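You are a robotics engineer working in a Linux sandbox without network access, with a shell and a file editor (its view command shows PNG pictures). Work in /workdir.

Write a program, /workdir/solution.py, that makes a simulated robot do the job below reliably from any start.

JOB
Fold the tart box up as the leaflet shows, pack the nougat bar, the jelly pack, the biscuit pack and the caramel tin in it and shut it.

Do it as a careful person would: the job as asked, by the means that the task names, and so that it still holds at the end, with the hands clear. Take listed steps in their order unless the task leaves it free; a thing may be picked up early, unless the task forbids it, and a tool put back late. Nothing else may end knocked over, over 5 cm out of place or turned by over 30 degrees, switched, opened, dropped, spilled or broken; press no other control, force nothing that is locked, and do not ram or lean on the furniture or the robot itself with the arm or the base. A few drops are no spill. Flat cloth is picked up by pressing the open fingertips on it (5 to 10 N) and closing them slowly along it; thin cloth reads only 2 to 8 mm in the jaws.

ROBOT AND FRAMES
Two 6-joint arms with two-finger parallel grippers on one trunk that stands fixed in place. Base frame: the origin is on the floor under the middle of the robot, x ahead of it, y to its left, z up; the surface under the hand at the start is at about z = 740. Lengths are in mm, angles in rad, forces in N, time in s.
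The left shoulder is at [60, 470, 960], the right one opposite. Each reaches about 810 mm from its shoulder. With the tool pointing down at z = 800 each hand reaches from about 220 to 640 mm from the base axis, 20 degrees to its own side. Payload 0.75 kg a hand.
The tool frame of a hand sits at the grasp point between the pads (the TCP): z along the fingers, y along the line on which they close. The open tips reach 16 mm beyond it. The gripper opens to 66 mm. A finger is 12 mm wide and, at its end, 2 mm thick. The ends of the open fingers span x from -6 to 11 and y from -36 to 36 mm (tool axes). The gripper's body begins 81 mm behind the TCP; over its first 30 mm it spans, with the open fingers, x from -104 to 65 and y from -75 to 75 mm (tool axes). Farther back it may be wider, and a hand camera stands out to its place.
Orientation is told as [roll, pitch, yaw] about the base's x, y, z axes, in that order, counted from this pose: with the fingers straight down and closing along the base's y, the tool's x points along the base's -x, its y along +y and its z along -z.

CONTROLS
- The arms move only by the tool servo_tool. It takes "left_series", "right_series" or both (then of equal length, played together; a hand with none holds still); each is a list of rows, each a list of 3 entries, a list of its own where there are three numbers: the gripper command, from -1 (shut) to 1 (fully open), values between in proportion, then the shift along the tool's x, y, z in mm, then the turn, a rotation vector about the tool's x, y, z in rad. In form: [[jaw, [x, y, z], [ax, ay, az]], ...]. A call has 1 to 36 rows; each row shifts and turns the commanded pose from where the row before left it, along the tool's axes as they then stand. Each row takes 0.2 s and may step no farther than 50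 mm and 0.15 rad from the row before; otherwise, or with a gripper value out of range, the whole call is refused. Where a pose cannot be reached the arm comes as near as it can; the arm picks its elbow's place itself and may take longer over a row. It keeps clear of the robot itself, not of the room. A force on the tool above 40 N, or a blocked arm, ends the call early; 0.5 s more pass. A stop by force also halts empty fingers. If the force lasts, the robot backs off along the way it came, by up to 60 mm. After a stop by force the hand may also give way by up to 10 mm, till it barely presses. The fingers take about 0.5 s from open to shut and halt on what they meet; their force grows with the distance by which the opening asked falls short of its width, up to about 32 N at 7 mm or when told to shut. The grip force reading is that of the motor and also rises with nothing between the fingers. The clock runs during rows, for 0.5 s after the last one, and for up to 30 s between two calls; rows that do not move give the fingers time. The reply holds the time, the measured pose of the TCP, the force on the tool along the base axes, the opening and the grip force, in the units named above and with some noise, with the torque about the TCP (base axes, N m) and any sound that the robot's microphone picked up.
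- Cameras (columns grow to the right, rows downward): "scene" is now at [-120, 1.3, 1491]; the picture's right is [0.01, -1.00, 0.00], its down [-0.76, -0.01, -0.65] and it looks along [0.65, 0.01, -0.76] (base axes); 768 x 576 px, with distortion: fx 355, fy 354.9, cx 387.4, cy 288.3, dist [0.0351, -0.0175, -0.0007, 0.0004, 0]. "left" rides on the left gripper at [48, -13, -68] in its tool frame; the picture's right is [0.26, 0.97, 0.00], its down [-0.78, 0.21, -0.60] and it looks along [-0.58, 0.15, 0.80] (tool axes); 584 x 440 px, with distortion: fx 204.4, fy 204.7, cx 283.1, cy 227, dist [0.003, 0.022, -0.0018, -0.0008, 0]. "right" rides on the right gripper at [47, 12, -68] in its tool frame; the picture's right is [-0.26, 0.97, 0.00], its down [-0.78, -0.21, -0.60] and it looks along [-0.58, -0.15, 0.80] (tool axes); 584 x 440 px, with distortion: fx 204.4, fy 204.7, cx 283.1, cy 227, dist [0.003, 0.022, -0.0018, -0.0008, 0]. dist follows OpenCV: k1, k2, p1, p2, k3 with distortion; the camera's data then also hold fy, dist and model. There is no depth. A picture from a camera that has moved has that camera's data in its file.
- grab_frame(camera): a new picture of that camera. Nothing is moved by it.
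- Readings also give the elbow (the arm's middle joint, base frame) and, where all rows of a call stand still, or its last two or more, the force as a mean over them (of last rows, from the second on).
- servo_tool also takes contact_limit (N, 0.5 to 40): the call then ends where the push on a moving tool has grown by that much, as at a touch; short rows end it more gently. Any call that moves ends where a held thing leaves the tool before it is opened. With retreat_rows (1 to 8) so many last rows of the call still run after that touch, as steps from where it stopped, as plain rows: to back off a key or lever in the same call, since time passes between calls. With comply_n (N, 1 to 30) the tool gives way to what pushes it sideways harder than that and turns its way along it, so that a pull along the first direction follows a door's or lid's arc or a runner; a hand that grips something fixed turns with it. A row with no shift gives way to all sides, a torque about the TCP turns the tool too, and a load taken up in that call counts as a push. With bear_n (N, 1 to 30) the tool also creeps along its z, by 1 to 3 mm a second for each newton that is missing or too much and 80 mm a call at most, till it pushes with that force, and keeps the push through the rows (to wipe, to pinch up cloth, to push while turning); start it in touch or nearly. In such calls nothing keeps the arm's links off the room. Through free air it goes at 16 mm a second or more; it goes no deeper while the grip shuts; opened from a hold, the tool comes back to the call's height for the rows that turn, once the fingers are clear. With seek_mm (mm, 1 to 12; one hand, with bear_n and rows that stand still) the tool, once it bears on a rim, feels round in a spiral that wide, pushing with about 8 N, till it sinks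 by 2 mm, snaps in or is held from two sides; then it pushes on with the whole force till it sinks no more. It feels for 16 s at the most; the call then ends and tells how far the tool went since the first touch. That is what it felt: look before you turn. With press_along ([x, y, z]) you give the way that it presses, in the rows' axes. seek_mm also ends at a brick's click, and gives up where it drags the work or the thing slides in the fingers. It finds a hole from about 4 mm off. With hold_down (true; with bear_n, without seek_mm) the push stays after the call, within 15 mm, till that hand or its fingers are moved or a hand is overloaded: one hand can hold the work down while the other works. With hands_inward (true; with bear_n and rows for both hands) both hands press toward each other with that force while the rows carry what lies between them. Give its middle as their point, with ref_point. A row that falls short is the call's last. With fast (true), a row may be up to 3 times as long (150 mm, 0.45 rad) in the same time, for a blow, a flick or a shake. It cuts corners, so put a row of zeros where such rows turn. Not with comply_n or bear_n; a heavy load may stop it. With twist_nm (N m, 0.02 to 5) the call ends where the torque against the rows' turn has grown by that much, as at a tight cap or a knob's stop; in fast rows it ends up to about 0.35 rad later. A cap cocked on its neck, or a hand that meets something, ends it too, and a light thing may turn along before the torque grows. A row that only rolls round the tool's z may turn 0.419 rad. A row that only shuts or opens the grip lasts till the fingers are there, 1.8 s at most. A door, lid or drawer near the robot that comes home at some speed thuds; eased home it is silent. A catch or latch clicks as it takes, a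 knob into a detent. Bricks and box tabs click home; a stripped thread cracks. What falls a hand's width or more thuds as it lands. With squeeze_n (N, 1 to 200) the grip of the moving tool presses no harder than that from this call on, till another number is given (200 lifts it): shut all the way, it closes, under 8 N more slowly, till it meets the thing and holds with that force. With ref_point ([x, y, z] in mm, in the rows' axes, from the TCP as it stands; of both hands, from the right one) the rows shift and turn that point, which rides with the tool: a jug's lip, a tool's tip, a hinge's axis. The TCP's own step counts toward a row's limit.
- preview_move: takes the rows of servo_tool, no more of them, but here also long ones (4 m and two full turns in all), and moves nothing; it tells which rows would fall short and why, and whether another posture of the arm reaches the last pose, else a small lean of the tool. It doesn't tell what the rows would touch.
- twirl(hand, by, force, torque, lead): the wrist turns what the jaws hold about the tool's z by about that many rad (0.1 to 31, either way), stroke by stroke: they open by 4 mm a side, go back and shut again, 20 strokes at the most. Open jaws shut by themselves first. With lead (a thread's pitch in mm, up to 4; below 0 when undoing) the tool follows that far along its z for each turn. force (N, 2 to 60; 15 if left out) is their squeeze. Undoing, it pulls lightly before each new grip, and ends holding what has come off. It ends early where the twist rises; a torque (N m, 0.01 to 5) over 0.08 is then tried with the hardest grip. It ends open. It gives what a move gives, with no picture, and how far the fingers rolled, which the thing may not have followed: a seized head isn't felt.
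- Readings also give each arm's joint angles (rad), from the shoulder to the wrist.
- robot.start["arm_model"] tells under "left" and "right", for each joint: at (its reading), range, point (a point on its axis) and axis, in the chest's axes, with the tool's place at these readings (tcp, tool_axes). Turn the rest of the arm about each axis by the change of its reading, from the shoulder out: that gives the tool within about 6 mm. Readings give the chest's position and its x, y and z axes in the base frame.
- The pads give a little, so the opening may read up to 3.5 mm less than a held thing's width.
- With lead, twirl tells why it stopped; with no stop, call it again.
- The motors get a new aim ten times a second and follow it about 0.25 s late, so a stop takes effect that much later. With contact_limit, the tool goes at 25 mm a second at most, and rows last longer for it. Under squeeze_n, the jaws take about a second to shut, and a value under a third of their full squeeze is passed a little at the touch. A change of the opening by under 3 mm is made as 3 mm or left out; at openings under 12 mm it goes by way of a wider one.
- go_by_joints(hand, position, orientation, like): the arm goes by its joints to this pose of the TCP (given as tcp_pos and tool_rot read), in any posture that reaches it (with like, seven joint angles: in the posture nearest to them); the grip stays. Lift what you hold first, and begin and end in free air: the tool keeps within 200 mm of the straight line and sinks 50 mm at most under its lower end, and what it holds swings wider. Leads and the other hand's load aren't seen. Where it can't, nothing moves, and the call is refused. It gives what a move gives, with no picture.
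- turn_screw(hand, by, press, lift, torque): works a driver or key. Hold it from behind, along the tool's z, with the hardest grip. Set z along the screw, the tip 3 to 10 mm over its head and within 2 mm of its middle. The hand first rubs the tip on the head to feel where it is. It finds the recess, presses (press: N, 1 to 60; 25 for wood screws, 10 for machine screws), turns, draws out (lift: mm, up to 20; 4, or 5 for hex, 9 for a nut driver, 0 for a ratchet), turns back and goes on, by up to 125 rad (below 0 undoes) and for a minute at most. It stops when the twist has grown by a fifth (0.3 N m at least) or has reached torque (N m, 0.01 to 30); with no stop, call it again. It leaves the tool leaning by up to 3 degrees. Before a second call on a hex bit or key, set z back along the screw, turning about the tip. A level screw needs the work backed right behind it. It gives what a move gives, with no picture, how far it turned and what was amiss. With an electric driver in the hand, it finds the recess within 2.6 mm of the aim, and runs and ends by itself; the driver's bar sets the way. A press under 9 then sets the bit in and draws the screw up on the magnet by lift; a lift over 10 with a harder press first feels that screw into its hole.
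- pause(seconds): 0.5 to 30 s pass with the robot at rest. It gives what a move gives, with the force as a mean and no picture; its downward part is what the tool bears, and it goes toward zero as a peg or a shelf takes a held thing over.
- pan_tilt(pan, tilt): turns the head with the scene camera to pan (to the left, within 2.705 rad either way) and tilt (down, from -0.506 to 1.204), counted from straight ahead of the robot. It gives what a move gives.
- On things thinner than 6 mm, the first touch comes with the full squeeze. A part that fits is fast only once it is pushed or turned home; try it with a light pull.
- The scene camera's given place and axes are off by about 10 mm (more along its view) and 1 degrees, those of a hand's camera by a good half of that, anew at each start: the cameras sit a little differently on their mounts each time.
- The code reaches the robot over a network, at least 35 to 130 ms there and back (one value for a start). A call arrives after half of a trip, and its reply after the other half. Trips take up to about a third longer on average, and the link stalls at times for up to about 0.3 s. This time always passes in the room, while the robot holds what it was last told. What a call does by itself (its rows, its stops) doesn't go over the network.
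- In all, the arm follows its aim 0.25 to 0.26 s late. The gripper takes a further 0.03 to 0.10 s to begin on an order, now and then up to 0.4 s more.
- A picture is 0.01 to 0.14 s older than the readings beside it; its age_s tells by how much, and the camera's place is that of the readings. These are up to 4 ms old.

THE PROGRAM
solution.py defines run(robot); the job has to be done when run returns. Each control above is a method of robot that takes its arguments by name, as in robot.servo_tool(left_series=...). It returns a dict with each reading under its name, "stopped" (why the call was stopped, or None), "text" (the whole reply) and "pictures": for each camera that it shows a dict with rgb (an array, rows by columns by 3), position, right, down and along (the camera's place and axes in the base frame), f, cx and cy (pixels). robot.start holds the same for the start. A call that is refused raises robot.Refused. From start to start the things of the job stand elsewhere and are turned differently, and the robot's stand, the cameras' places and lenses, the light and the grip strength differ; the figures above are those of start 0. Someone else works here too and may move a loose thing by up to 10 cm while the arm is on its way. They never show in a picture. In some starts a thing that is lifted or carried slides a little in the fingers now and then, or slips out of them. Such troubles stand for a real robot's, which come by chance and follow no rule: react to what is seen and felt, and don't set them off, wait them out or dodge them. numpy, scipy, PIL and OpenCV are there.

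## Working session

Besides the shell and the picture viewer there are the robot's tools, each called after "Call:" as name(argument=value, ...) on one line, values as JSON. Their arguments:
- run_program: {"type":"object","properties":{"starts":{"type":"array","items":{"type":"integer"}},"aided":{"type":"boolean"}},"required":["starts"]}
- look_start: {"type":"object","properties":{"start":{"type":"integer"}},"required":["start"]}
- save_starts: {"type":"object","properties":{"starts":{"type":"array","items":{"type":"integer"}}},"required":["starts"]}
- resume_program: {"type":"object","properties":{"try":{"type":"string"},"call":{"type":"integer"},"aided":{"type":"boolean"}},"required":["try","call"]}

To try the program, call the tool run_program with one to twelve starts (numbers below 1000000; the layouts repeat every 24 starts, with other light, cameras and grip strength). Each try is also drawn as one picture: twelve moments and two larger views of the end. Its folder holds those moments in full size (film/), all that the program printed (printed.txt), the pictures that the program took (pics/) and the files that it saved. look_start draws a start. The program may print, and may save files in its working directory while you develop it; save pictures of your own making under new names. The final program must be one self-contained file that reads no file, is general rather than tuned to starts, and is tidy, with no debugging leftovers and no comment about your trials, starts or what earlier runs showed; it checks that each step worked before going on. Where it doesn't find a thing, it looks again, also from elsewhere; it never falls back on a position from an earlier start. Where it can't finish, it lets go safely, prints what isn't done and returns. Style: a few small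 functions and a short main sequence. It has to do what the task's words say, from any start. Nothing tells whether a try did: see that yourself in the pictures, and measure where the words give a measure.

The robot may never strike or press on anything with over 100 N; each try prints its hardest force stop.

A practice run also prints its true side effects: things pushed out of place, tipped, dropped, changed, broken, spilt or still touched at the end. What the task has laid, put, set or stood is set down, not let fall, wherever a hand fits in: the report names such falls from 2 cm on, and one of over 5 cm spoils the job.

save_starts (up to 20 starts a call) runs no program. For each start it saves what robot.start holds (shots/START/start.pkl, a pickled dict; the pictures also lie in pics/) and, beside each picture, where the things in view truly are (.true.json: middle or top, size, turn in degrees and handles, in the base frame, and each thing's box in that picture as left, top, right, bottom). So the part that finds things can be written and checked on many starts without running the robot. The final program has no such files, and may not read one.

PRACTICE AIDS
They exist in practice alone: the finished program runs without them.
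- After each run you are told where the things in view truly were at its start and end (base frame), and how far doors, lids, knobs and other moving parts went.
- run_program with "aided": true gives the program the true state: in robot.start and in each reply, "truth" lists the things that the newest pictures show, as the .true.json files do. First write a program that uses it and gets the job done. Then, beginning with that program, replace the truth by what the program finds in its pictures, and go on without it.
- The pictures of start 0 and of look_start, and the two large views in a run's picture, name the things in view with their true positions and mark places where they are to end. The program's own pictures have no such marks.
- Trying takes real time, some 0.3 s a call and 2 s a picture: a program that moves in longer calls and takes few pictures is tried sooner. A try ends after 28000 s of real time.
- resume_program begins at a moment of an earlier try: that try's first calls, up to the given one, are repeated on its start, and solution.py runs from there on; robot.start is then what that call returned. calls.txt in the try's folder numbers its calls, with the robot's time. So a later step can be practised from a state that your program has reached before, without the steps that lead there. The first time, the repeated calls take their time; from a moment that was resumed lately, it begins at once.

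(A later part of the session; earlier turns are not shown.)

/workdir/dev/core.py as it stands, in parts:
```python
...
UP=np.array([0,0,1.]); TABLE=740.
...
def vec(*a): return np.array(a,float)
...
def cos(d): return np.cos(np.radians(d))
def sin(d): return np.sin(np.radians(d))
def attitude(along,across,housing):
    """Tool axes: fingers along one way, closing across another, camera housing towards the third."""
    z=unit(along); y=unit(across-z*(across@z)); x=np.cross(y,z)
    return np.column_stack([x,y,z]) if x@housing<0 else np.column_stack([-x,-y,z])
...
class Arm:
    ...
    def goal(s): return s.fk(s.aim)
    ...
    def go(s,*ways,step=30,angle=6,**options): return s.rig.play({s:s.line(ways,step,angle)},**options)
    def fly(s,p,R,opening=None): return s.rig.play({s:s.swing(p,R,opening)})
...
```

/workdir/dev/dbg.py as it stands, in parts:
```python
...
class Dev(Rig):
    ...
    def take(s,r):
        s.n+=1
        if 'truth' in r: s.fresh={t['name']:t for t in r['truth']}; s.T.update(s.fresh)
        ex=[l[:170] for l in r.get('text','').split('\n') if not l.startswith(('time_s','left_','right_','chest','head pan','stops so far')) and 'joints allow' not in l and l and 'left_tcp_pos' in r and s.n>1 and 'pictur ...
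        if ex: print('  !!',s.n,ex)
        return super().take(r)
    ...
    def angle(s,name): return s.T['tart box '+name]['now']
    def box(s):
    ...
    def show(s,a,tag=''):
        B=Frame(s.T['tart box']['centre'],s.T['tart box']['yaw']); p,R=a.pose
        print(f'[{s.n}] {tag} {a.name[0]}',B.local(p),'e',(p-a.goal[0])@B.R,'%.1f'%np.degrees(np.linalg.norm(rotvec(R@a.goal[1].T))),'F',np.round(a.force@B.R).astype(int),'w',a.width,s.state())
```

```bash
cd /workdir; ls; ls dev; cat dev/core.py; cat dev/dbg.py
```

```text
dev
pics
runs
shots
solution.py
start0
view
__pycache__
blank.png
bundle.py
calib.pkl
core.py
dbg.py
fing.py
fing2.py
fric.py
fric2.py
geo.py
lib.py
mont.py
mot.py
pnp.pkl
pnp.py
pnp2.py
sheet.py
stiff.py
vis.py
import numpy as np, cv2
from scipy.spatial.transform import Rotation as Rot
UP=np.array([0,0,1.]); TABLE=740.
TIP=np.array([3.9,0,15.5])
MOVING=[0,1,3,4,5,6]
STIFF=np.array([150,265,230,40,110,40.])
def vec(*a): return np.array(a,float)
def unit(v): return np.asarray(v,float)/np.linalg.norm(v)
def turn(axis,deg): return Rot.from_rotvec(unit(axis)*np.radians(deg)).as_matrix()
def rotvec(R): return Rot.from_matrix(R).as_rotvec()
def spin(v): return Rot.from_rotvec(v).as_matrix()
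def cos(d): return np.cos(np.radians(d))
def sin(d): return np.sin(np.radians(d))
def attitude(along,across,housing):
    """Tool axes: fingers along one way, closing across another, camera housing towards the third."""
    z=unit(along); y=unit(across-z*(across@z)); x=np.cross(y,z)
    return np.column_stack([x,y,z]) if x@housing<0 else np.column_stack([-x,-y,z])
class Failed(Exception): pass
class Arm:
    def __init__(s,rig,name,start):
        s.rig,s.name=rig,name; m=start['arm_model'][name]; chest=vec(*start['chest position'])
        s.q0=np.array(m['at'])[MOVING]; s.points=np.array(m['point'])[MOVING]+chest
        s.axes=np.array([unit(a) for a in np.array(m['axis'])[MOVING]]); s.limits=np.array(m['range'])[MOVING]
        s.p0=vec(*m['tcp'])+chest; s.R0=Rot.from_matrix(np.array(m['tool_axes']).T).as_matrix(); s.shoulder=s.points[1]
        s.offset=np.zeros(6); s.heading=np.zeros(6); s.load=np.zeros(6)
        s.read(start); s.sync(); s.opening=s.width
    def chain(s,q):
        R,t,P,A=np.eye(3),np.zeros(3),[],[]
        for a,p,Q in zip(s.axes,s.points,spin(s.axes*(q-s.q0)[:,None])):
            P.append(R@p+t); A.append(R@a); t=t+R@(p-Q@p); R=R@Q
        p=R@s.p0+t; P=np.array(P); A=np.array(A)
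        return p,R@s.R0,np.vstack([np.cross(A,p-P).T,A.T]),P
    def read(s,r):
        n=s.name; s.reading=vec(*r[n+'_tcp_pos']),Rot.from_euler('xyz',r[n+'_tool_rot']).as_matrix()@np.diag([-1.,1,-1])
        q=np.array(r[n+'_joint angles'])[MOVING]; p,R,J,_=s.chain(q); w=vec(10,10,10,2500,2500,2500); J=J*w[:,None]
        s.q=q+np.linalg.solve(J.T@J+np.eye(6)*2000**2,J.T@(np.r_[s.reading[0]-p,rotvec(s.reading[1]@R.T)]*w))
        s.force=vec(*r[n+'_wrist_force']); s.width=r[n+'_grip_width']; s.grip=r[n+'_grasp_force']
    def sync(s): s.command=s.reading; s.aim=s.q.copy(); s.load=np.zeros(6)
    def fk(s,q):
        p,R,_,_=s.chain(q+s.offset); return p+R@TIP,R
    def ik(s,p,R,q):
        q=q+s.offset; p=p-R@TIP; w=vec(1,1,1,200,200,200)
        for _ in range(80):
            a,A,J,_=s.chain(q); e=np.r_[p-a,rotvec(R@A.T)]*w
            if abs(e).max()<0.02: break
            J=J*w[:,None]; d=np.linalg.solve(J.T@J+4*np.eye(6),J.T@e); q=np.clip(q+d*min(1,0.3/abs(d).max()),*(s.limits.T+s.offset+[[.02],[-.02]]))
        return q-s.offset,np.linalg.norm(e)
    def posture(s,p,R):
        """Joint angles for a pose, elbow up and wrist bent downward; None where out of reach."""
        d=p-R[:,2]*215-s.shoulder; waist=-np.arctan2(d[1],d[0]); best=None
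        for roll in (0,-2.2,2.2):
            q,e=s.ik(p,R,vec(waist,0.5,1.3,0,1.1,roll))
            if e<1: return q
        return None
    @property
    def pose(s): return s.fk(s.q)
    @property
    def goal(s): return s.fk(s.aim)
    def lead(s,q,load):
        """How far the joints' command has to lie beyond q, for friction, sag and a wrench at the tips."""
        p,R,J,P=s.chain(q); lever=lambda j,at:-np.cross(J[3:,j],at-P[j])[2]/500
        a,b,c,e,f=lever(1,P[2]),lever(1,P[4]),lever(1,p),lever(2,P[4]),lever(2,p)
        sag=vec(-.6,-16.6+6.2*a+23.4*b+2.2*c,11.5-33.4*e+6.3*f,1.6+23*lever(3,p),3+8*lever(4,p),-2)
        friction=vec(2.7,10.5+4.4*(a+b+c),np.clip(15-6.7*(e+f),5,10),3.3,3.9,3.4)
        wrench=np.r_[load[:3],load[3:]+np.cross(R@TIP,load[:3])]
        return (friction*s.heading-sag+J.T@wrench/STIFF)/1000
    def line(s,ways,step=30,angle=6):
        """Joint path through waypoints (position, axes, opening, wrench); what is left out stays."""
        (p,R),q,w,load=s.goal,s.aim,s.opening,s.load; path=[]
        for way in ways:
            P,Q,W,L=[old if new is None else new for old,new in zip((p,R,w,load),(*way,None,None,None))]
            L=np.r_[L,np.zeros(6-len(L))]; r=rotvec(R.T@Q)
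            n=int(max(1,np.ceil(max(np.linalg.norm(P-p)/step,np.degrees(np.linalg.norm(r))/angle,np.linalg.norm((L-load)[:3])/5)-1e-3)))
            for t in np.arange(1,n+1)/n:
                q,miss=s.ik(p+(P-p)*t,R@spin(r*t),q)
                if miss>3: raise Failed(f'the {s.name} hand cannot reach {np.round(p+(P-p)*t)} {np.round(q,2)}')
                path.append((q,W,load+(L-load)*t))
            p,R,w,load=P,Q,W,L
        return path
    def swing(s,p,R,opening=None):
        """Joint-space path through free air."""
        q=s.posture(p,R)
        if q is None: raise Failed(f'the {s.name} hand cannot reach {np.round(p)}')
        n=int(np.ceil(max(1e-3,*abs(q-s.aim)/vec(.07,.07,.08,.12,.12,.13))))
        return [(s.aim+(q-s.aim)*i/n,s.opening if opening is None else opening,np.zeros(6)) for i in range(1,n+1)]
    def rows(s,path):
        rows=[]; p,R=s.command; rest=s.q.copy()
        for q,opening,load in path:
            moves=abs(q-rest)>0.002; s.heading=np.where(moves,np.sign(q-rest),s.heading); rest=np.where(moves,q,rest)
            P,Q,_,_=s.chain(q+s.lead(q,load)); r=rotvec(R.T@Q)
            n=int(max(1,np.ceil(np.linalg.norm(P-p)/49),np.ceil(np.linalg.norm(r)/0.148)))
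            for _ in range(n):
                rows.append([float(np.clip(opening/33-1,-1,1)),(R.T@(P-p)/n).tolist(),(r/n).tolist()]); R=R@spin(r/n)
            p,R=P,Q; s.aim,s.opening,s.load=q,opening,load
        s.command=p,R; return rows
    def go(s,*ways,step=30,angle=6,**options): return s.rig.play({s:s.line(ways,step,angle)},**options)
    def fly(s,p,R,opening=None): return s.rig.play({s:s.swing(p,R,opening)})
class Rig:
    def __init__(s,robot):
        s.robot=robot; s.left=Arm(s,'left',robot.start); s.right=Arm(s,'right',robot.start); s.arms=s.left,s.right; s.heard=''
    def take(s,reply):
        if 'left_tcp_pos' in reply:
            for a in s.arms: a.read(reply)
        return reply
    def play(s,paths,**options):
        rows={a:a.rows(p) for a,p in paths.items()}; n=max(map(len,rows.values()))
        for r in rows.values(): r+=[[r[-1][0],[0,0,0],[0,0,0]]]*(n-len(r))
        for i in range(0,n,36):
            reply=s.take(s.robot.servo_tool(**{a.name+'_series':r[i:i+36] for a,r in rows.items()},**options))
            if reply['stopped'] or 'out of reach' in reply['text']:
                for a in rows: a.sync()
                raise Failed(reply['stopped'] or 'a pose was out of reach')
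        return reply
    def picture(s,camera): return s.take(s.robot.grab_frame(camera=camera))['pictures'][camera]
class Frame:
    def __init__(s,centre,yaw): s.centre=vec(centre[0],centre[1],TABLE); s.yaw=yaw; s.R=turn(UP,yaw)
    def at(s,x,y,z): return s.centre+s.R@vec(x,y,z)
    def way(s,x,y,z): return s.R@vec(x,y,z)
    def local(s,p): return (p-s.centre)@s.R
import pickle,os,glob
from core import *
np.set_printoptions(precision=1,suppress=True,linewidth=200)
MID={'':(0,0),'back wall':(0,117.3),'front wall':(0,-117.3),'inner wall':(0,-174.6),'lid':(0,229.2),'lid flap':(0,336.7),'wall top':(0,-146.2),'left back ear':(-112,116.7),'right back ear':(112,116.7),'left front ear':(-112.1,-117.5),'right front ear':(112.1,-117.5),'left lid wing':(-101.9,232.7),'right lid wing':(101.9,232.7),'left side':(-112.2,0),'right side':(112.2,0)}
class Dev(Rig):
    def __init__(s,robot,start=None,resume=None):
        s.T={}; s.n=0; s.fresh={}
        if resume:
            run,tag=resume; D=pickle.load(open(glob.glob(f'/workdir/runs/{run}*/{tag}.pkl')[0],'rb')); now=robot.start
            s.robot=robot; s.left=Arm(s,'left',D['start']); s.right=Arm(s,'right',D['start']); s.arms=s.left,s.right
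            for a in s.arms: a.__dict__.update(D[a.name])
            s.T=D['T']; s.n=D['n']-1; s.start=D['start']; s.keep=D['keep']; s.take(now); s.heard=''
        else:
            super().__init__(robot); s.start={k:v for k,v in robot.start.items() if k!='pictures'}; s.keep={}; s.take(robot.start); s.n=0
            X=pickle.load(open('/workdir/dev/calib.pkl','rb'))
            for a in s.arms:
                if (start,a.name) in X: a.offset=X[start,a.name][0][:6]
    def take(s,r):
        s.n+=1
        if 'truth' in r: s.fresh={t['name']:t for t in r['truth']}; s.T.update(s.fresh)
        ex=[l[:170] for l in r.get('text','').split('\n') if not l.startswith(('time_s','left_','right_','chest','head pan','stops so far')) and 'joints allow' not in l and l and 'left_tcp_pos' in r and s.n>1 and 'picture' not in l]
        if ex: print('  !!',s.n,ex)
        return super().take(r)
    def save(s,tag):
        D={a.name:{k:v for k,v in a.__dict__.items() if k!='rig'} for a in s.arms}; D.update(T=s.T,n=s.n,start=s.start,keep=s.keep)
        pickle.dump(D,open(tag+'.pkl','wb')); print('SAVED',tag,'call',s.n)
    def angle(s,name): return s.T['tart box '+name]['now']
    def box(s):
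        b=s.T['tart box']; a=[];w=[]
        for k,m in MID.items():
            t=s.fresh.get(('tart box '+k).strip())
            if t and (not k or t['centre'][2]<743 and all(abs(s.T.get('tart box '+j,{}).get('now',0))<3 for j in MID if j and (j==k or (j[-4:]=='side' and k.endswith('ear') and j[0]==k[0])))): a.append(m); w.append(t['centre'][:2])
        a=np.array(a,float);w=np.array(w)
        if len(a)<3: return Frame(b['centre'],b['yaw'])
        a0=a-a.mean(0); b0=w-w.mean(0); yaw=np.degrees(np.arctan2((a0[:,0]*b0[:,1]-a0[:,1]*b0[:,0]).sum(),(a0*b0).sum()))
        return Frame(w.mean(0)-turn(UP,yaw)[:2,:2]@a.mean(0),yaw)
    def state(s):
        b=s.T['tart box']; sh=lambda k:''.join(w[0] for w in k[9:].split())
        return f"box {b['centre'][0]:.0f},{b['centre'][1]:.0f},{b['centre'][2]:.0f} {b['yaw']:.0f} t{b['tilt']} "+' '.join(f"{sh(k)}{'=' if k in s.fresh else '~'}{v['now']:.0f}" for k,v in sorted(s.T.items()) if 'now' in v and abs(v['now'])>0.9)
    def show(s,a,tag=''):
        B=Frame(s.T['tart box']['centre'],s.T['tart box']['yaw']); p,R=a.pose
        print(f'[{s.n}] {tag} {a.name[0]}',B.local(p),'e',(p-a.goal[0])@B.R,'%.1f'%np.degrees(np.linalg.norm(rotvec(R@a.goal[1].T))),'F',np.round(a.force@B.R).astype(int),'w',a.width,s.state())
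```

```bash
cd /workdir; cat solution.py; cat dev/vis.py; cat dev/mont.py
```

```text
import sys; sys.path.insert(0,'/workdir/dev')
from dbg import *
def park(a):
    s=np.sign(a.shoulder[1]); a.fly(vec(330,s*400,950),attitude(-UP,vec(0,1,0),vec(1,0,0)),66)
def drag(g,F,H,B,C):
    def poses(B,z): return {a:(B.at(0,y,z),attitude(B.way(0,-np.sign(y)*.6,-.8),B.way(1,0,0),UP)) for a,y in ((F,-110),(H,130))}
    g.play({a:a.swing(*w,66) for a,w in poses(B,80).items()})
    g.play({a:a.line([w,(poses(B,5)[a][0],),(None,None,None,-UP*7)],10) for a,w in poses(B,20).items()})
    steps=[Frame(B.centre+(C.centre-B.centre)*t,B.yaw+((C.yaw-B.yaw+180)%360-180)*t) for t in np.linspace(0,1,15)[1:]]
    g.play({a:a.line([poses(S,5)[a] for S in steps],50) for a in (F,H)})
    g.play({a:a.line([(None,None,None,UP*0),poses(C,90)[a]]) for a in (F,H)})
def rolled(hinge,out,back,inset,tilt,width,press,housing):
    R=attitude(out*sin(tilt)-UP*cos(tilt),out,housing); half=(out*cos(tilt)+UP*sin(tilt))*width/2
    return hinge-out*inset+half,R,width,np.r_[-UP*press,np.cross(-half,-UP*press)]
def run(robot):
    g=Dev(robot,21); F,H=g.left,g.right
    drag(g,F,H,g.box(),Frame((430,85),180)); park(H); g.picture('scene'); print(g.state()); g.save('dragged')
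    B=g.box(); out=B.way(1,0,0); hinge=B.at(86.5,-40,3); hs=B.way(0,1,0)
    way=lambda inset,tilt,w,press: rolled(hinge,out,0,inset,tilt,w,press,hs)
    p,R,_,_=way(10,-2.7,66,0); F.fly(p+UP*60,R,66); F.go((p+UP*10,),step=15); F.go(way(10,-2.7,66,0),(None,None,None,-UP*8),step=3); g.show(F,'down')
    F.go((None,None,0),squeeze_n=18); g.show(F,'shut'); w=F.width; ins=10-(66-w)/2
    for t in (-2.7,5,10,15,20,30,40,48):
        p,R,_,L=way(ins,t,F.width,24); F.go((p,R,0,L),angle=2,step=3); g.show(F,t)
    F.go((None,None,66),(None,None,None,UP*0),(F.goal[0]+UP*60,),squeeze_n=200); g.show(F,'off')
    for stage in (2,3,4):
        hinge=g.box().at(86.5,-40,3); a=g.angle('right side'); ins=66-4-(51.5*cos(a)+3*sin(a)); ins=min(ins,36)
        p,R,_,_=way(ins,0,66,0); F.go((p+UP*70,R,66)); F.go((p+UP*10,),step=15); F.go(way(ins,0,66,0),way(ins,0,66,20),step=3); g.show(F,f'stage {stage} inset {ins:.0f}')
        for t in (15,30,45):
            ways=[]
            for u in np.linspace(t-12,t,5):
                w=min(66,ins*cos(u)+np.sqrt(42**2-(ins*sin(u))**2)); ways.append(way(ins,u,w,20))
            F.go(*ways); g.show(F,t)
        for th in (90,110,125,140):
            w1=(ins*sin(th)+3)/sin(th-45)
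            if w1<14: break
            F.go(*[way(ins,45,u,20) for u in np.linspace(w,w1,4)[1:]]); w=w1; g.show(F,f'th {th}')
        if stage==4: g.take(robot.pause(seconds=25)); g.show(F,'dwell')
        F.go(*[way(ins,45,u,10) for u in np.linspace(w,66,6)[1:]],way(ins,20,66,0),(way(ins,20,66,0)[0]+UP*70,)); g.show(F,'off')
    for i in range(2): g.take(robot.pause(seconds=20)); print(g.state())
import sys; sys.path.insert(0,'/workdir/dev')
from lib import *
from scipy.ndimage import map_coordinates, gaussian_filter
from scipy.optimize import least_squares
T=2.7
HALF=[(0,-199.7),(27,-199.7),(27,-202.7),(60,-202.7),(60,-199.7),(82,-199.7),(82,-149.5),(86.5,-149.5),(86.5,-147),(125,-147),(136.5,-130),(136.5,-88.2),(138,-88.2),(138,88.2),
 (136.5,88.2),(136.5,128),(125,146),(86.5,146),(82,146),(100,152),(115,170),(125,195),(125,293),(82,308),(82,315.8),(78,315.8),(66,357.6),(0,357.6)]
def outline(half=HALF): return np.array(half[:-1]+[(-x,y) for x,y in half[::-1][:-1]],float)
def samples(poly,step=6,minlen=14):
    P=[];N=[];I=[]
    for i,(a,b) in enumerate(zip(poly,np.roll(poly,-1,0))):
        L=np.linalg.norm(b-a)
        if L<minlen: continue
        t=(b-a)/L
        for s in np.linspace(3,L-3,max(2,int(L/step))): P.append(a+t*s); N.append((t[1],-t[0])); I.append(i)
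    return np.array(P),np.array(N),np.array(I)
def feat(rgb):
    im=cv2.GaussianBlur(rgb.astype(np.float32),(0,0),0.7)
    return im[...,0]-im[...,2], im.sum(2)/3
def moved(c,x):
    R=Rot.from_rotvec(x[3:]).as_matrix(); d=dict(c); d['position']=c['position']+x[:3]
    for k in('right','down','along'): d[k]=R@c[k]
    return d
def fitflat(c,B,poly=None,ranges=(30,14,6,3)):
    P,N,I=samples(outline() if poly is None else poly); f,g=feat(c['rgb']); x=np.zeros(6); H,W=f.shape
    Nw=np.c_[N,0*N[:,0]]@B.R.T
    for rg in ranges:
        cc=moved(c,x); Pw=B.c+np.c_[P,0*P[:,0]]@B.R.T
        Pw[:,2]+=np.where(((cc['position']-Pw)*Nw).sum(1)>0,T*0.5,T)
        u=project(cc,Pw); t=project(cc,Pw+np.cross(Z,Nw))-u; n=np.c_[t[:,1],-t[:,0]]; n/=np.linalg.norm(n,axis=1)[:,None]+1e-9
        n*=np.sign(((project(cc,Pw+Nw)-u)*n).sum(1))[:,None]
        s=np.arange(-rg-3,rg+3.01,0.5); S=u[:,None]+s[None,:,None]*n[:,None]
        F=map_coordinates(f,[S[...,1],S[...,0]],order=1,cval=np.nan); 
        a=F[:,:-12];b=F[:,12:]; gr=F[:,4:-8]-F[:,8:-4]
        ok=(a>25)&(b<-8); sc=np.where(ok,gr,-1); sc[np.isnan(sc)]=-1; j=sc.argmax(1); good=sc.max(1)>15
        ii=np.arange(len(j)); jm=np.clip(j,1,gr.shape[1]-2); y0,y1,y2=gr[ii,jm-1],gr[ii,jm],gr[ii,jm+1]
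        off=s[6:-6][jm]+np.clip(np.nan_to_num(0.25*(y0-y2)/(y0-2*y1+y2-1e-9)),-.25,.25); tgt=u+off[:,None]*n
        if good.sum()<25: return None
        fun=lambda x: np.r_[((project(moved(c,x),Pw[good])-tgt[good])*n[good]).sum(1),x[:3]/30,x[3:]/0.1]
        r=least_squares(fun,x,loss='cauchy',f_scale=max(0.5,rg/8),x_scale=[1,1,1,.005,.005,.005]); x=r.x
    cc=moved(c,x); res=r.fun[:-6]
    cov=np.linalg.inv(r.jac.T@r.jac)*0.25
    back=np.array([B.inv(onplane(cc,[t],z)[0]) for t,z in zip(tgt[good],Pw[good][:,2])])[:,:2]
    return dict(x=x,c=cc,res=res,n=good.sum(),cov=cov,back=back,I=I[good],d=((back-P[good])*N[good]).sum(1),P=P[good])
def truebox(truth):
    Tn={t['name']:t for t in truth}; M={'tart box':(0,0),'tart box back wall':(0,117.3),'tart box front wall':(0,-117.3),'tart box inner wall':(0,-174.6),'tart box lid':(0,229.2),'tart box lid flap':(0,336.7),'tart box wall top':(0,-146.2),
      'tart box left back ear':(-112,116.7),'tart box right back ear':(112,116.7),'tart box left front ear':(-112.1,-117.5),'tart box right front ear':(112.1,-117.5),'tart box left lid wing':(-101.9,232.7),'tart box right lid wing':(101.9,232.7),'tart box left side':(-112.2,0),'tart box right side':(112.2,0)}
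    a=np.array([M[k] for k in M if k in Tn]); b=np.array([Tn[k]['centre'][:2] for k in M if k in Tn]); a0=a-a.mean(0); b0=b-b.mean(0)
    yaw=np.arctan2((a0[:,0]*b0[:,1]-a0[:,1]*b0[:,0]).sum(),(a0*b0).sum()); R=turn(Z,yaw)[:2,:2]
    return Box(b.mean(0)-R@a.mean(0),np.degrees(yaw))
import cv2,numpy as np,sys,glob,os
# mont.py run cols scale [filter] [from] [to]
run,cols,sc=sys.argv[1],int(sys.argv[2]),float(sys.argv[3])
flt=sys.argv[4] if len(sys.argv)>4 else ''
lo=int(sys.argv[5]) if len(sys.argv)>5 else 1; hi=int(sys.argv[6]) if len(sys.argv)>6 else 99999
d=sorted(glob.glob(f'runs/{run}*'))[-1]
fs=sorted([f for f in glob.glob(d+'/pics/*.png') if any(k in os.path.basename(f) for k in flt.split(',')) and lo<=int(os.path.basename(f).split('_')[0])<=hi],key=lambda f:int(os.path.basename(f).split('_')[0]))
ims=[]
for f in fs:
    im=cv2.imread(f)
    if 'scene' in f:
        x0,y0,w=[int(v) for v in os.environ.get('CROP','192,144,384').split(',')]
        im=cv2.resize(im[y0:y0+w*3//4,x0:x0+w],(584,440),interpolation=cv2.INTER_CUBIC)
    else: im=cv2.rotate(im,cv2.ROTATE_180)
    im=cv2.resize(im,None,fx=sc,fy=sc,interpolation=cv2.INTER_AREA if sc<1 else cv2.INTER_CUBIC)
    cv2.putText(im,os.path.basename(f)[:-4],(5,18),0,0.6,(0,0,255),2); ims.append(im)
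while len(ims)%cols: ims.append(ims[0]*0)
cv2.imwrite('view/a.png',np.vstack([np.hstack(ims[i:i+cols]) for i in range(0,len(ims),cols)]))
print(len(fs))
```

View /workdir/start0/pics/000_scene.png

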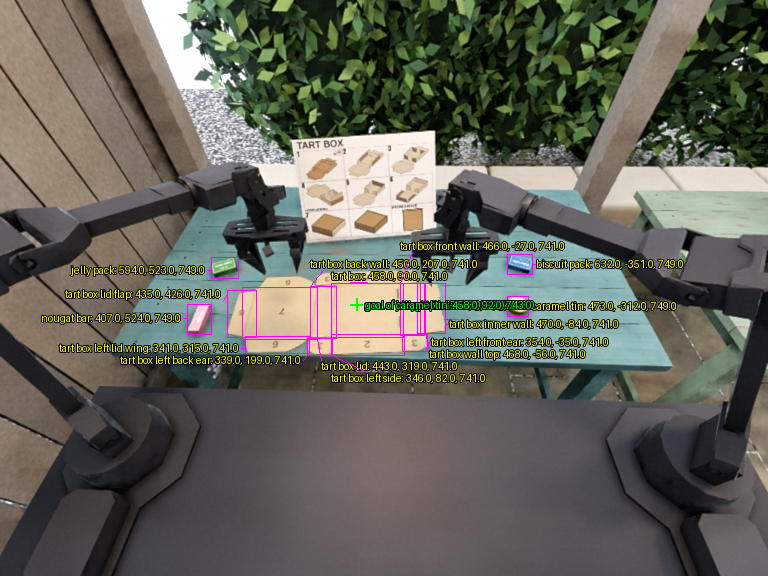

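```bash
cd /workdir; ls runs; ls runs/024_start21; cat runs/024_start21/printed.txt | cut -c1-220; cat runs/024_start21/calls.txt | cut -c1-200; ls view
```

```text
002_start1
004_start0
005_start18
006_start18
007_start18
008_start18
009_start21
009_start4
009_start8
010_start21
011_start21
012_start21
013_start21
014_start21
015_start21
016_start21
017_start19
018_start21
019_start21
020_start19
021_start19
022_start21
023_start21
024_start21
calls.txt
dragged.pkl
film
film.png
pics
printed.txt
solution.py
box 438,68,742 -176 t0 
SAVED dragged call 6
[9] down l [109.4 -39.9   1.9] e [0.  0.5 0.5] 0.2 F [-3  4 17] w 65.8 box 438,68,742 -176 t0 
[10] shut l [108.  -40.    2.1] e [-0.3  0.3  0.6] 0.2 F [ 1  1 15] w 56.9 box 437,68,741 -176 t0 
[11] -2.7 l [108.  -40.2   1.8] e [-0.3  0.1  0.1] 0.3 F [-8 12 28] w 56.9 box 437,68,742 -176 t0 
[12] 5 l [108.4 -39.1   5.9] e [0.1 0.3 0.4] 0.6 F [ 3 -3 21] w 55.4 box 437,69,741 -176 t0 rs=8
[13] 10 l [107.9 -39.1   8.4] e [0.6 0.3 0.6] 0.3 F [ 5 -7 23] w 55.1 box 437,69,741 -176 t0 rs=14
[14] 15 l [ 96.9 -38.9   7.3] e [-4.9 -1.9 -2.8] 0.5 F [-5  3 17] w 25.2 box 432,71,742 -176 t0 rs=1
[15] 20 l [ 86.2 -40.1   3.6] e [ 5.7 -4.1 -3.7] 1.4 F [ 10 -11  24] w 0.0 box 426,73,742 -175 t0 rs=1
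[16] 30 l [ 84.4 -39.6   3.7] e [11.  -0.5  0.7] 1.5 F [ 18 -16  31] w 0.0 box 431,70,742 -175 t0 rs=1
  !! 17 ['stopped in row 5 (left hand): the force on the tool passed its limit at 40 N (the readings are from after the stop); the commanded pose is now the measured one']
Traceback (most recent call last):
  File "solution.py", line 23, in run
    p,R,_,L=way(ins,t,F.width,24); F.go((p,R,0,L),angle=2,step=3); g.show(F,t)
                                   ~~~~^^^^^^^^^^^^^^^^^^^^^^^^^^
  File "/workdir/dev/core.py", line 96, in go
    def go(s,*ways,step=30,angle=6,**options): return s.rig.play({s:s.line(ways,step,angle)},**options)
                                                      ~~~~~~~~~~^^^^^^^^^^^^^^^^^^^^^^^^^^^^^^^^^^^^^^^
  File "/workdir/dev/core.py", line 112, in play
    raise Failed(reply['stopped'] or 'a pose was out of reach')
core.Failed: stopped in row 5 (left hand): the force on the tool passed its limit at 40 N (the readings are from after the stop); the commanded pose is now the measured one
1 4.8 s servo_tool
2 7.5 s servo_tool
3 11.0 s servo_tool
4 12.9 s servo_tool
5 16.5 s servo_tool
6 16.7 s grab_frame
7 19.5 s servo_tool
8 21.0 s servo_tool
9 22.9 s servo_tool
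10 28.5 s servo_tool
11 30.0 s servo_tool
12 31.4 s servo_tool
13 33.2 s servo_tool
14 35.2 s servo_tool
15 37.0 s servo_tool
16 38.7 s servo_tool
17 40.6 s servo_tool
a.png
b.png
sheet0.png
sheet1.png
```

```bash
cd /workdir; cat > solution.py <<'E'
import sys; sys.path.insert(0,'/workdir/dev')
from dbg import *
def rolled(hinge,out,inset,tilt,width,press,housing,short=0):
    R=attitude(out*sin(tilt)-UP*cos(tilt),out,housing); half=(out*cos(tilt)+UP*sin(tilt))*width/2
    return hinge-out*inset+half,R,width-short,np.r_[-UP*press,np.cross(-half,-UP*press)]
def corner(L,th): return vec(L*cos(th)+1.5*sin(th),L*sin(th)-1.5*cos(th)-1.5)
def run(robot):
    g=Dev(robot,resume=('024','dragged')); F,H=g.left,g.right; L=51.5
    for cyc,target in enumerate((12,20,40,75)):
        B=g.box(); out=B.way(1,0,0); hinge=B.at(86.5,-10,3); hs=B.way(0,1,0); a=g.angle('right side')
        way=lambda *k,short=0: rolled(hinge,out,*k,hs,short)
        d=62-corner(L,a)[0]; t0=-2.7
        p,R,_,_=way(d,t0,66,0)
        if cyc==0: F.fly(p+UP*60,R,66)
        F.go((p+UP*10,R,66),step=15); F.go(way(d,t0,66,0),way(d,t0,66,18),step=3); g.show(F,f'down a={a} d={d:.1f}')
        v=corner(L,a)+vec(d,0); c=v@vec(-sin(t0),cos(t0))
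        def at(th):
            v=corner(L,th)+vec(d,0); r=np.linalg.norm(v)
            return way(d,np.degrees(np.arctan2(v[1],v[0])-np.arcsin(c/r)),np.sqrt(r*r-c*c),18,short=6)
        F.go(at(a),(None,),squeeze_n=11); g.show(F,'shut')
        n=4; 
        for th in np.linspace(a,target,n+1)[1:]:
            F.go(*[at(u) for u in np.linspace(th-(target-a)/n,th,4)[1:]],angle=2,step=3); g.show(F,f'{th:.0f}'); 
            if g.angle('right side')<th-6: break
        print(g.angle('right side'),F.grip)
        F.go((None,None,66,-UP*5),(None,None,None,UP*0),(F.goal[0]+UP*30,),squeeze_n=200); g.show(F,'off'); print(g.angle('right side'))
E
```

```text
(no output)
```

Call:
resume_program(try="024_start21", call=6, aided=true)

```text
start 21: the program ran to its end; ended at 63 s after 28 calls; force stops 0; side effects: none; picture: runs/025_start21/film.png
truly, at the start (base frame, mm): tart box middle [459.0, 6.0, 741.0], turned -170.0 degrees; nougat bar middle [436.0, 375.0, 749.0], turned -77.0 degrees; tart box inside top [459.0, 4.0, 743.0], turned -170.0 degrees; jelly pack middle [598.0, 345.0, 749.0], turned -168.0 degrees; biscuit pack middle [491.0, -494.0, 749.0], turned -168.0 degrees; caramel tin middle [323.0, -387.0, 749.0], turned 152.0 degrees; tart box right back ear middle [368.0, -128.0, 741.0], turned to 0.0 degrees (shut 90.0, open 0.0); tart box right front ear middle [328.0, 102.0, 741.0], turned to -0.0 degrees (shut 90.0, open 0.0); tart box right side middle [348.0, -13.0, 741.0], turned to 0.0 degrees (shut 90.0, open 0.0); tart box wall top middle [434.0, 150.0, 741.0], turned to -0.0 degrees (shut 90.0, open 0.0); tart box inner wall middle [429.0, 178.0, 741.0], turned to 0.0 degrees (shut 90.0, open 0.0); tart box front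 wall middle [439.0, 121.0, 741.0], turned to -0.0 degrees (shut 90.0, open 0.0); tart box right lid wing middle [398.0, -241.0, 741.0], turned to 0.0 degrees (shut 90.0, open 0.0); tart box back wall middle [479.0, -110.0, 741.0], turned to -0.0 degrees (shut 90.0, open 0.0); tart box lid middle [498.0, -220.0, 741.0], turned to 0.0 degrees (shut 90.0, open 0.0); tart box left front ear middle [549.0, 141.0, 741.0], turned to -0.0 degrees (shut 90.0, open 0.0)
truly, at the end (base frame, mm): tart box middle [437.0, 67.0, 742.0], turned -176.0 degrees; nougat bar middle [436.0, 375.0, 749.0], turned -77.0 degrees; tart box inside top [437.0, 65.0, 743.0], turned -176.0 degrees; jelly pack middle [598.0, 345.0, 749.0], turned -168.0 degrees; biscuit pack middle [491.0, -494.0, 749.0], turned -168.0 degrees; caramel tin middle [323.0, -387.0, 749.0], turned 152.0 degrees; tart box right side middle [325.0, 59.0, 742.0], turned to 0.1 degrees (shut 90.0, open 0.0); tart box right front ear middle [317.0, 176.0, 742.0], turned to 0.0 degrees (shut 90.0, open 0.0); tart box right back ear middle [334.0, -58.0, 742.0], turned to 0.0 degrees (shut 90.0, open 0.0); tart box front wall middle [429.0, 184.0, 742.0], turned to 0.0 degrees (shut 90.0, open 0.0); tart box back wall middle [446.0, -50.0, 741.0], turned to -0.0 degrees (shut 90.0, open 0.0); tart box wall top middle [427.0, 213.0, 742.0], turned to 0.1 degrees (shut 90.0, open 0.0); tart box inner wall middle [425.0, 241.0, 742.0], turned to 0.0 degrees (shut 90.0, open 0.0); tart box left side middle [549.0, 75.0, 742.0], turned to 0.0 degrees (shut 90.0, open 0.0); tart box right lid wing middle [353.0, -173.0, 742.0], turned to 0.0 degrees (shut 90.0, open 0.0); tart box left front ear middle [540.0, 192.0, 742.0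], turned to 0.0 degrees (shut 90.0, open 0.0)
truly, parts that move: tart box right back ear turns from 90 (shut) to 0 (open) degrees: 0 at the start, 0 to 0 on the way, 0 at the end; tart box right front ear turns from 90 (shut) to 0 (open) degrees: -0 at the start, -0 to -0 on the way, 0 at the end; tart box right side turns from 90 (shut) to 0 (open) degrees: 0 at the start, 0 to 14.5 on the way, 0.1 at the end; tart box wall top turns from 90 (shut) to 0 (open) degrees: -0 at the start, -0 to 0.1 on the way, 0.1 at the end; tart box inner wall turns from 90 (shut) to 0 (open) degrees: 0 at the start, 0 to 0 on the way, 0 at the end; tart box front wall turns from 90 (shut) to 0 (open) degrees: -0 at the start, -0 to -0 on the way, 0 at the end; tart box right lid wing turns from 90 (shut) to 0 (open) degrees: 0 at the start, 0 to 0 on the way, 0 at the end; tart box back wall turns from 90 (shut) to 0 (open) degrees: -0 at the start, -0 to -0 on the way, -0 at the end
  !! 6 ['taken']
[9] down a=0.0 d=10.5 l [108.8 -10.7   1.7] e [-0.1 -0.3  0.3] 0.2 F [-7  9 25] w 65.8 box 438,68,741 -176 t0 
[10] shut l [106.3 -10.8   2.1] e [ 0.4 -0.4  0.6] 0.2 F [ 3 -5 20] w 60.6 box 437,68,741 -176 t0 
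[11] 3 l [106.6 -10.7   3.3] e [ 0.7 -0.4  0.4] 0.2 F [ 4 -6 17] w 60.3 box 437,68,741 -176 t0 rs=3
[12] 6 l [106.2 -10.8   4.6] e [ 0.3 -0.5  0.4] 0.4 F [ 4 -6 18] w 60.3 box 437,68,741 -176 t0 rs=6
[13] 9 l [106.3 -10.6   6. ] e [ 0.5 -0.3  0.4] 0.4 F [ 6 -8 19] w 60.1 box 437,68,741 -176 t0 rs=8
[14] 12 l [106.  -10.6   7.3] e [ 0.5 -0.3  0.4] 0.3 F [ 6 -6 19] w 59.8 box 437,68,741 -176 t0 rs=11
11.4 8.7
[15] off l [105.1 -10.   38.4] e [-1.5  0.4  1.5] 0.2 F [ 1 -2 -5] w 65.8 box 438,68,742 -176 t0 
0.0
[17] down a=0.0 d=10.5 l [107.3 -11.7   2. ] e [-1.7 -1.3  0.5] 0.4 F [-8  9 24] w 65.0 box 438,68,742 -176 t0 
[18] shut l [106.8 -11.8   2. ] e [ 0.8 -1.5  0.5] 0.4 F [ 3 -6 18] w 60.3 box 437,68,741 -176 t0 
[19] 5 l [106.6 -11.7   4.3] e [ 0.6 -1.4  0.5] 0.3 F [ 5 -6 18] w 60.1 box 437,68,741 -176 t0 rs=5
[20] 10 l [106.4 -11.6   6.2] e [ 0.7 -1.3  0.2] 0.4 F [ 6 -9 19] w 59.8 box 437,68,741 -176 t0 rs=10
[21] 15 l [105.8 -11.6   8.7] e [ 0.5 -1.3  0.5] 0.4 F [ 2 -2 21] w 59.3 box 437,68,741 -176 t0 rs=14
[22] 20 l [103.2 -11.7  10.2] e [-0.6 -1.5 -0.2] 0.7 F [ 4 -4 16] w 55.1 box 436,68,741 -176 t0 
0.1 0.1
[23] off l [104.   -9.7  42.4] e [-1.7  0.7  2. ] 0.4 F [ 1 -1 -5] w 66.0 box 438,68,742 -176 t0 
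0.1
[25] down a=0.1 d=10.5 l [107.9 -11.9   2. ] e [-1.1 -1.8  0.6] 0.2 F [-8  9 25] w 65.3 box 438,68,742 -176 t0 
[26] shut l [105.9 -11.9   1.8] e [ 0.9 -2.   0.3] 0.2 F [ 4 -8 20] w 60.6 box 436,68,741 -176 t0 
[27] 10 l [105.8 -11.8   6.4] e [ 1.  -1.9  0.3] 0.3 F [ 6 -7 19] w 60.1 box 436,68,741 -176 t0 rs=10
[28] 20 l [103.  -12.   10.1] e [-0.8 -2.1 -0.3] 0.6 F [ 3 -6 18] w 54.9 box 436,68,741 -176 t0 
0.0 0.0
[29] off l [103.6 -12.   40.6] e [-1.1 -1.   0.2] 0.2 F [ 0  2 -4] w 65.8 box 437,67,742 -176 t0 
0.1
[31] down a=0.1 d=10.5 l [108.  -12.7   1.7] e [-0.6 -2.6  0.3] 0.4 F [-7  9 26] w 65.5 box 437,67,741 -176 t0 
[32] shut l [106.4 -13.    2. ] e [ 0.7 -2.9  0.5] 0.3 F [ 4 -6 18] w 60.6 box 436,67,741 -176 t0 
[33] 19 l [103.9 -13.   10.1] e [-0.6 -3.   0.2] 0.3 F [ 5 -7 18] w 56.7 box 436,67,741 -176 t0 
0.0 0.0
[34] off l [103.5  -9.9  41. ] e [-2.   0.3  1.1] 0.6 F [-1  0 -5] w 65.8 box 437,67,742 -176 t0 
0.1
```

```bash
cd /workdir; cat > solution.py <<'E'
import sys; sys.path.insert(0,'/workdir/dev')
from dbg import *
def rolled(hinge,out,inset,tilt,width,press,housing,short=0):
    R=attitude(out*sin(tilt)-UP*cos(tilt),out,housing); half=(out*cos(tilt)+UP*sin(tilt))*width/2
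    return hinge-out*inset+half,R,width-short,np.r_[-UP*press,np.cross(-half,-UP*press)]
def corner(L,th): return vec(L*cos(th)+1.5*sin(th),L*sin(th)-1.5*cos(th)-1.5)
def run(robot):
    g=Dev(robot,resume=('024','dragged')); F,H=g.left,g.right; L=51.5
    for cyc,(S,P,t0,dwell) in enumerate(((11,18,-2.7,30),(15,25,-2.7,0),(15,25,-4.5,0),(20,28,-4.5,0),(28,28,-4.5,0))):
        B=g.box(); out=B.way(1,0,0); hinge=B.at(86.5,-10,3); hs=B.way(0,1,0); a=g.angle('right side')
        way=lambda *k,short=0: rolled(hinge,out,*k,hs,short)
        d=62-corner(L,a)[0]
        p,R,_,_=way(d,t0,66,0)
        if cyc==0: F.fly(p+UP*60,R,66)
        F.go((p+UP*10,R,66),step=15); F.go(way(d,t0,66,0),way(d,t0,66,P-4),step=3); g.show(F,f'down a={a} S={S}')
        v=corner(L,a)+vec(d,0); c=v@vec(-sin(t0),cos(t0))
        def at(th):
            v=corner(L,th)+vec(d,0); r=np.linalg.norm(v)
            return way(d,np.degrees(np.arctan2(v[1],v[0])-np.arcsin(c/r)),np.sqrt(r*r-c*c),P,short=9)
        F.go(at(a),(None,),squeeze_n=S); g.show(F,'shut'); last=a; log=[]
        for th in (6,12) if dwell else (6,10,13,16,19,22,26,30,35,40):
            F.go(*[at(u) for u in np.linspace(last,th,3)[1:]],angle=2,step=3); last=th; log.append((th,g.angle('right side'),F.width,F.grip,round(F.force[2])))
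            if g.angle('right side')<th-6: break
        print(log); g.show(F)
        if dwell: g.take(robot.pause(seconds=dwell)); g.show(F,'dwell')
        F.go((None,None,66,-UP*5),(None,None,None,UP*0),(F.goal[0]+UP*30,),squeeze_n=200); print('rest',g.angle('right side'))
E
```

```text
(no output)
```

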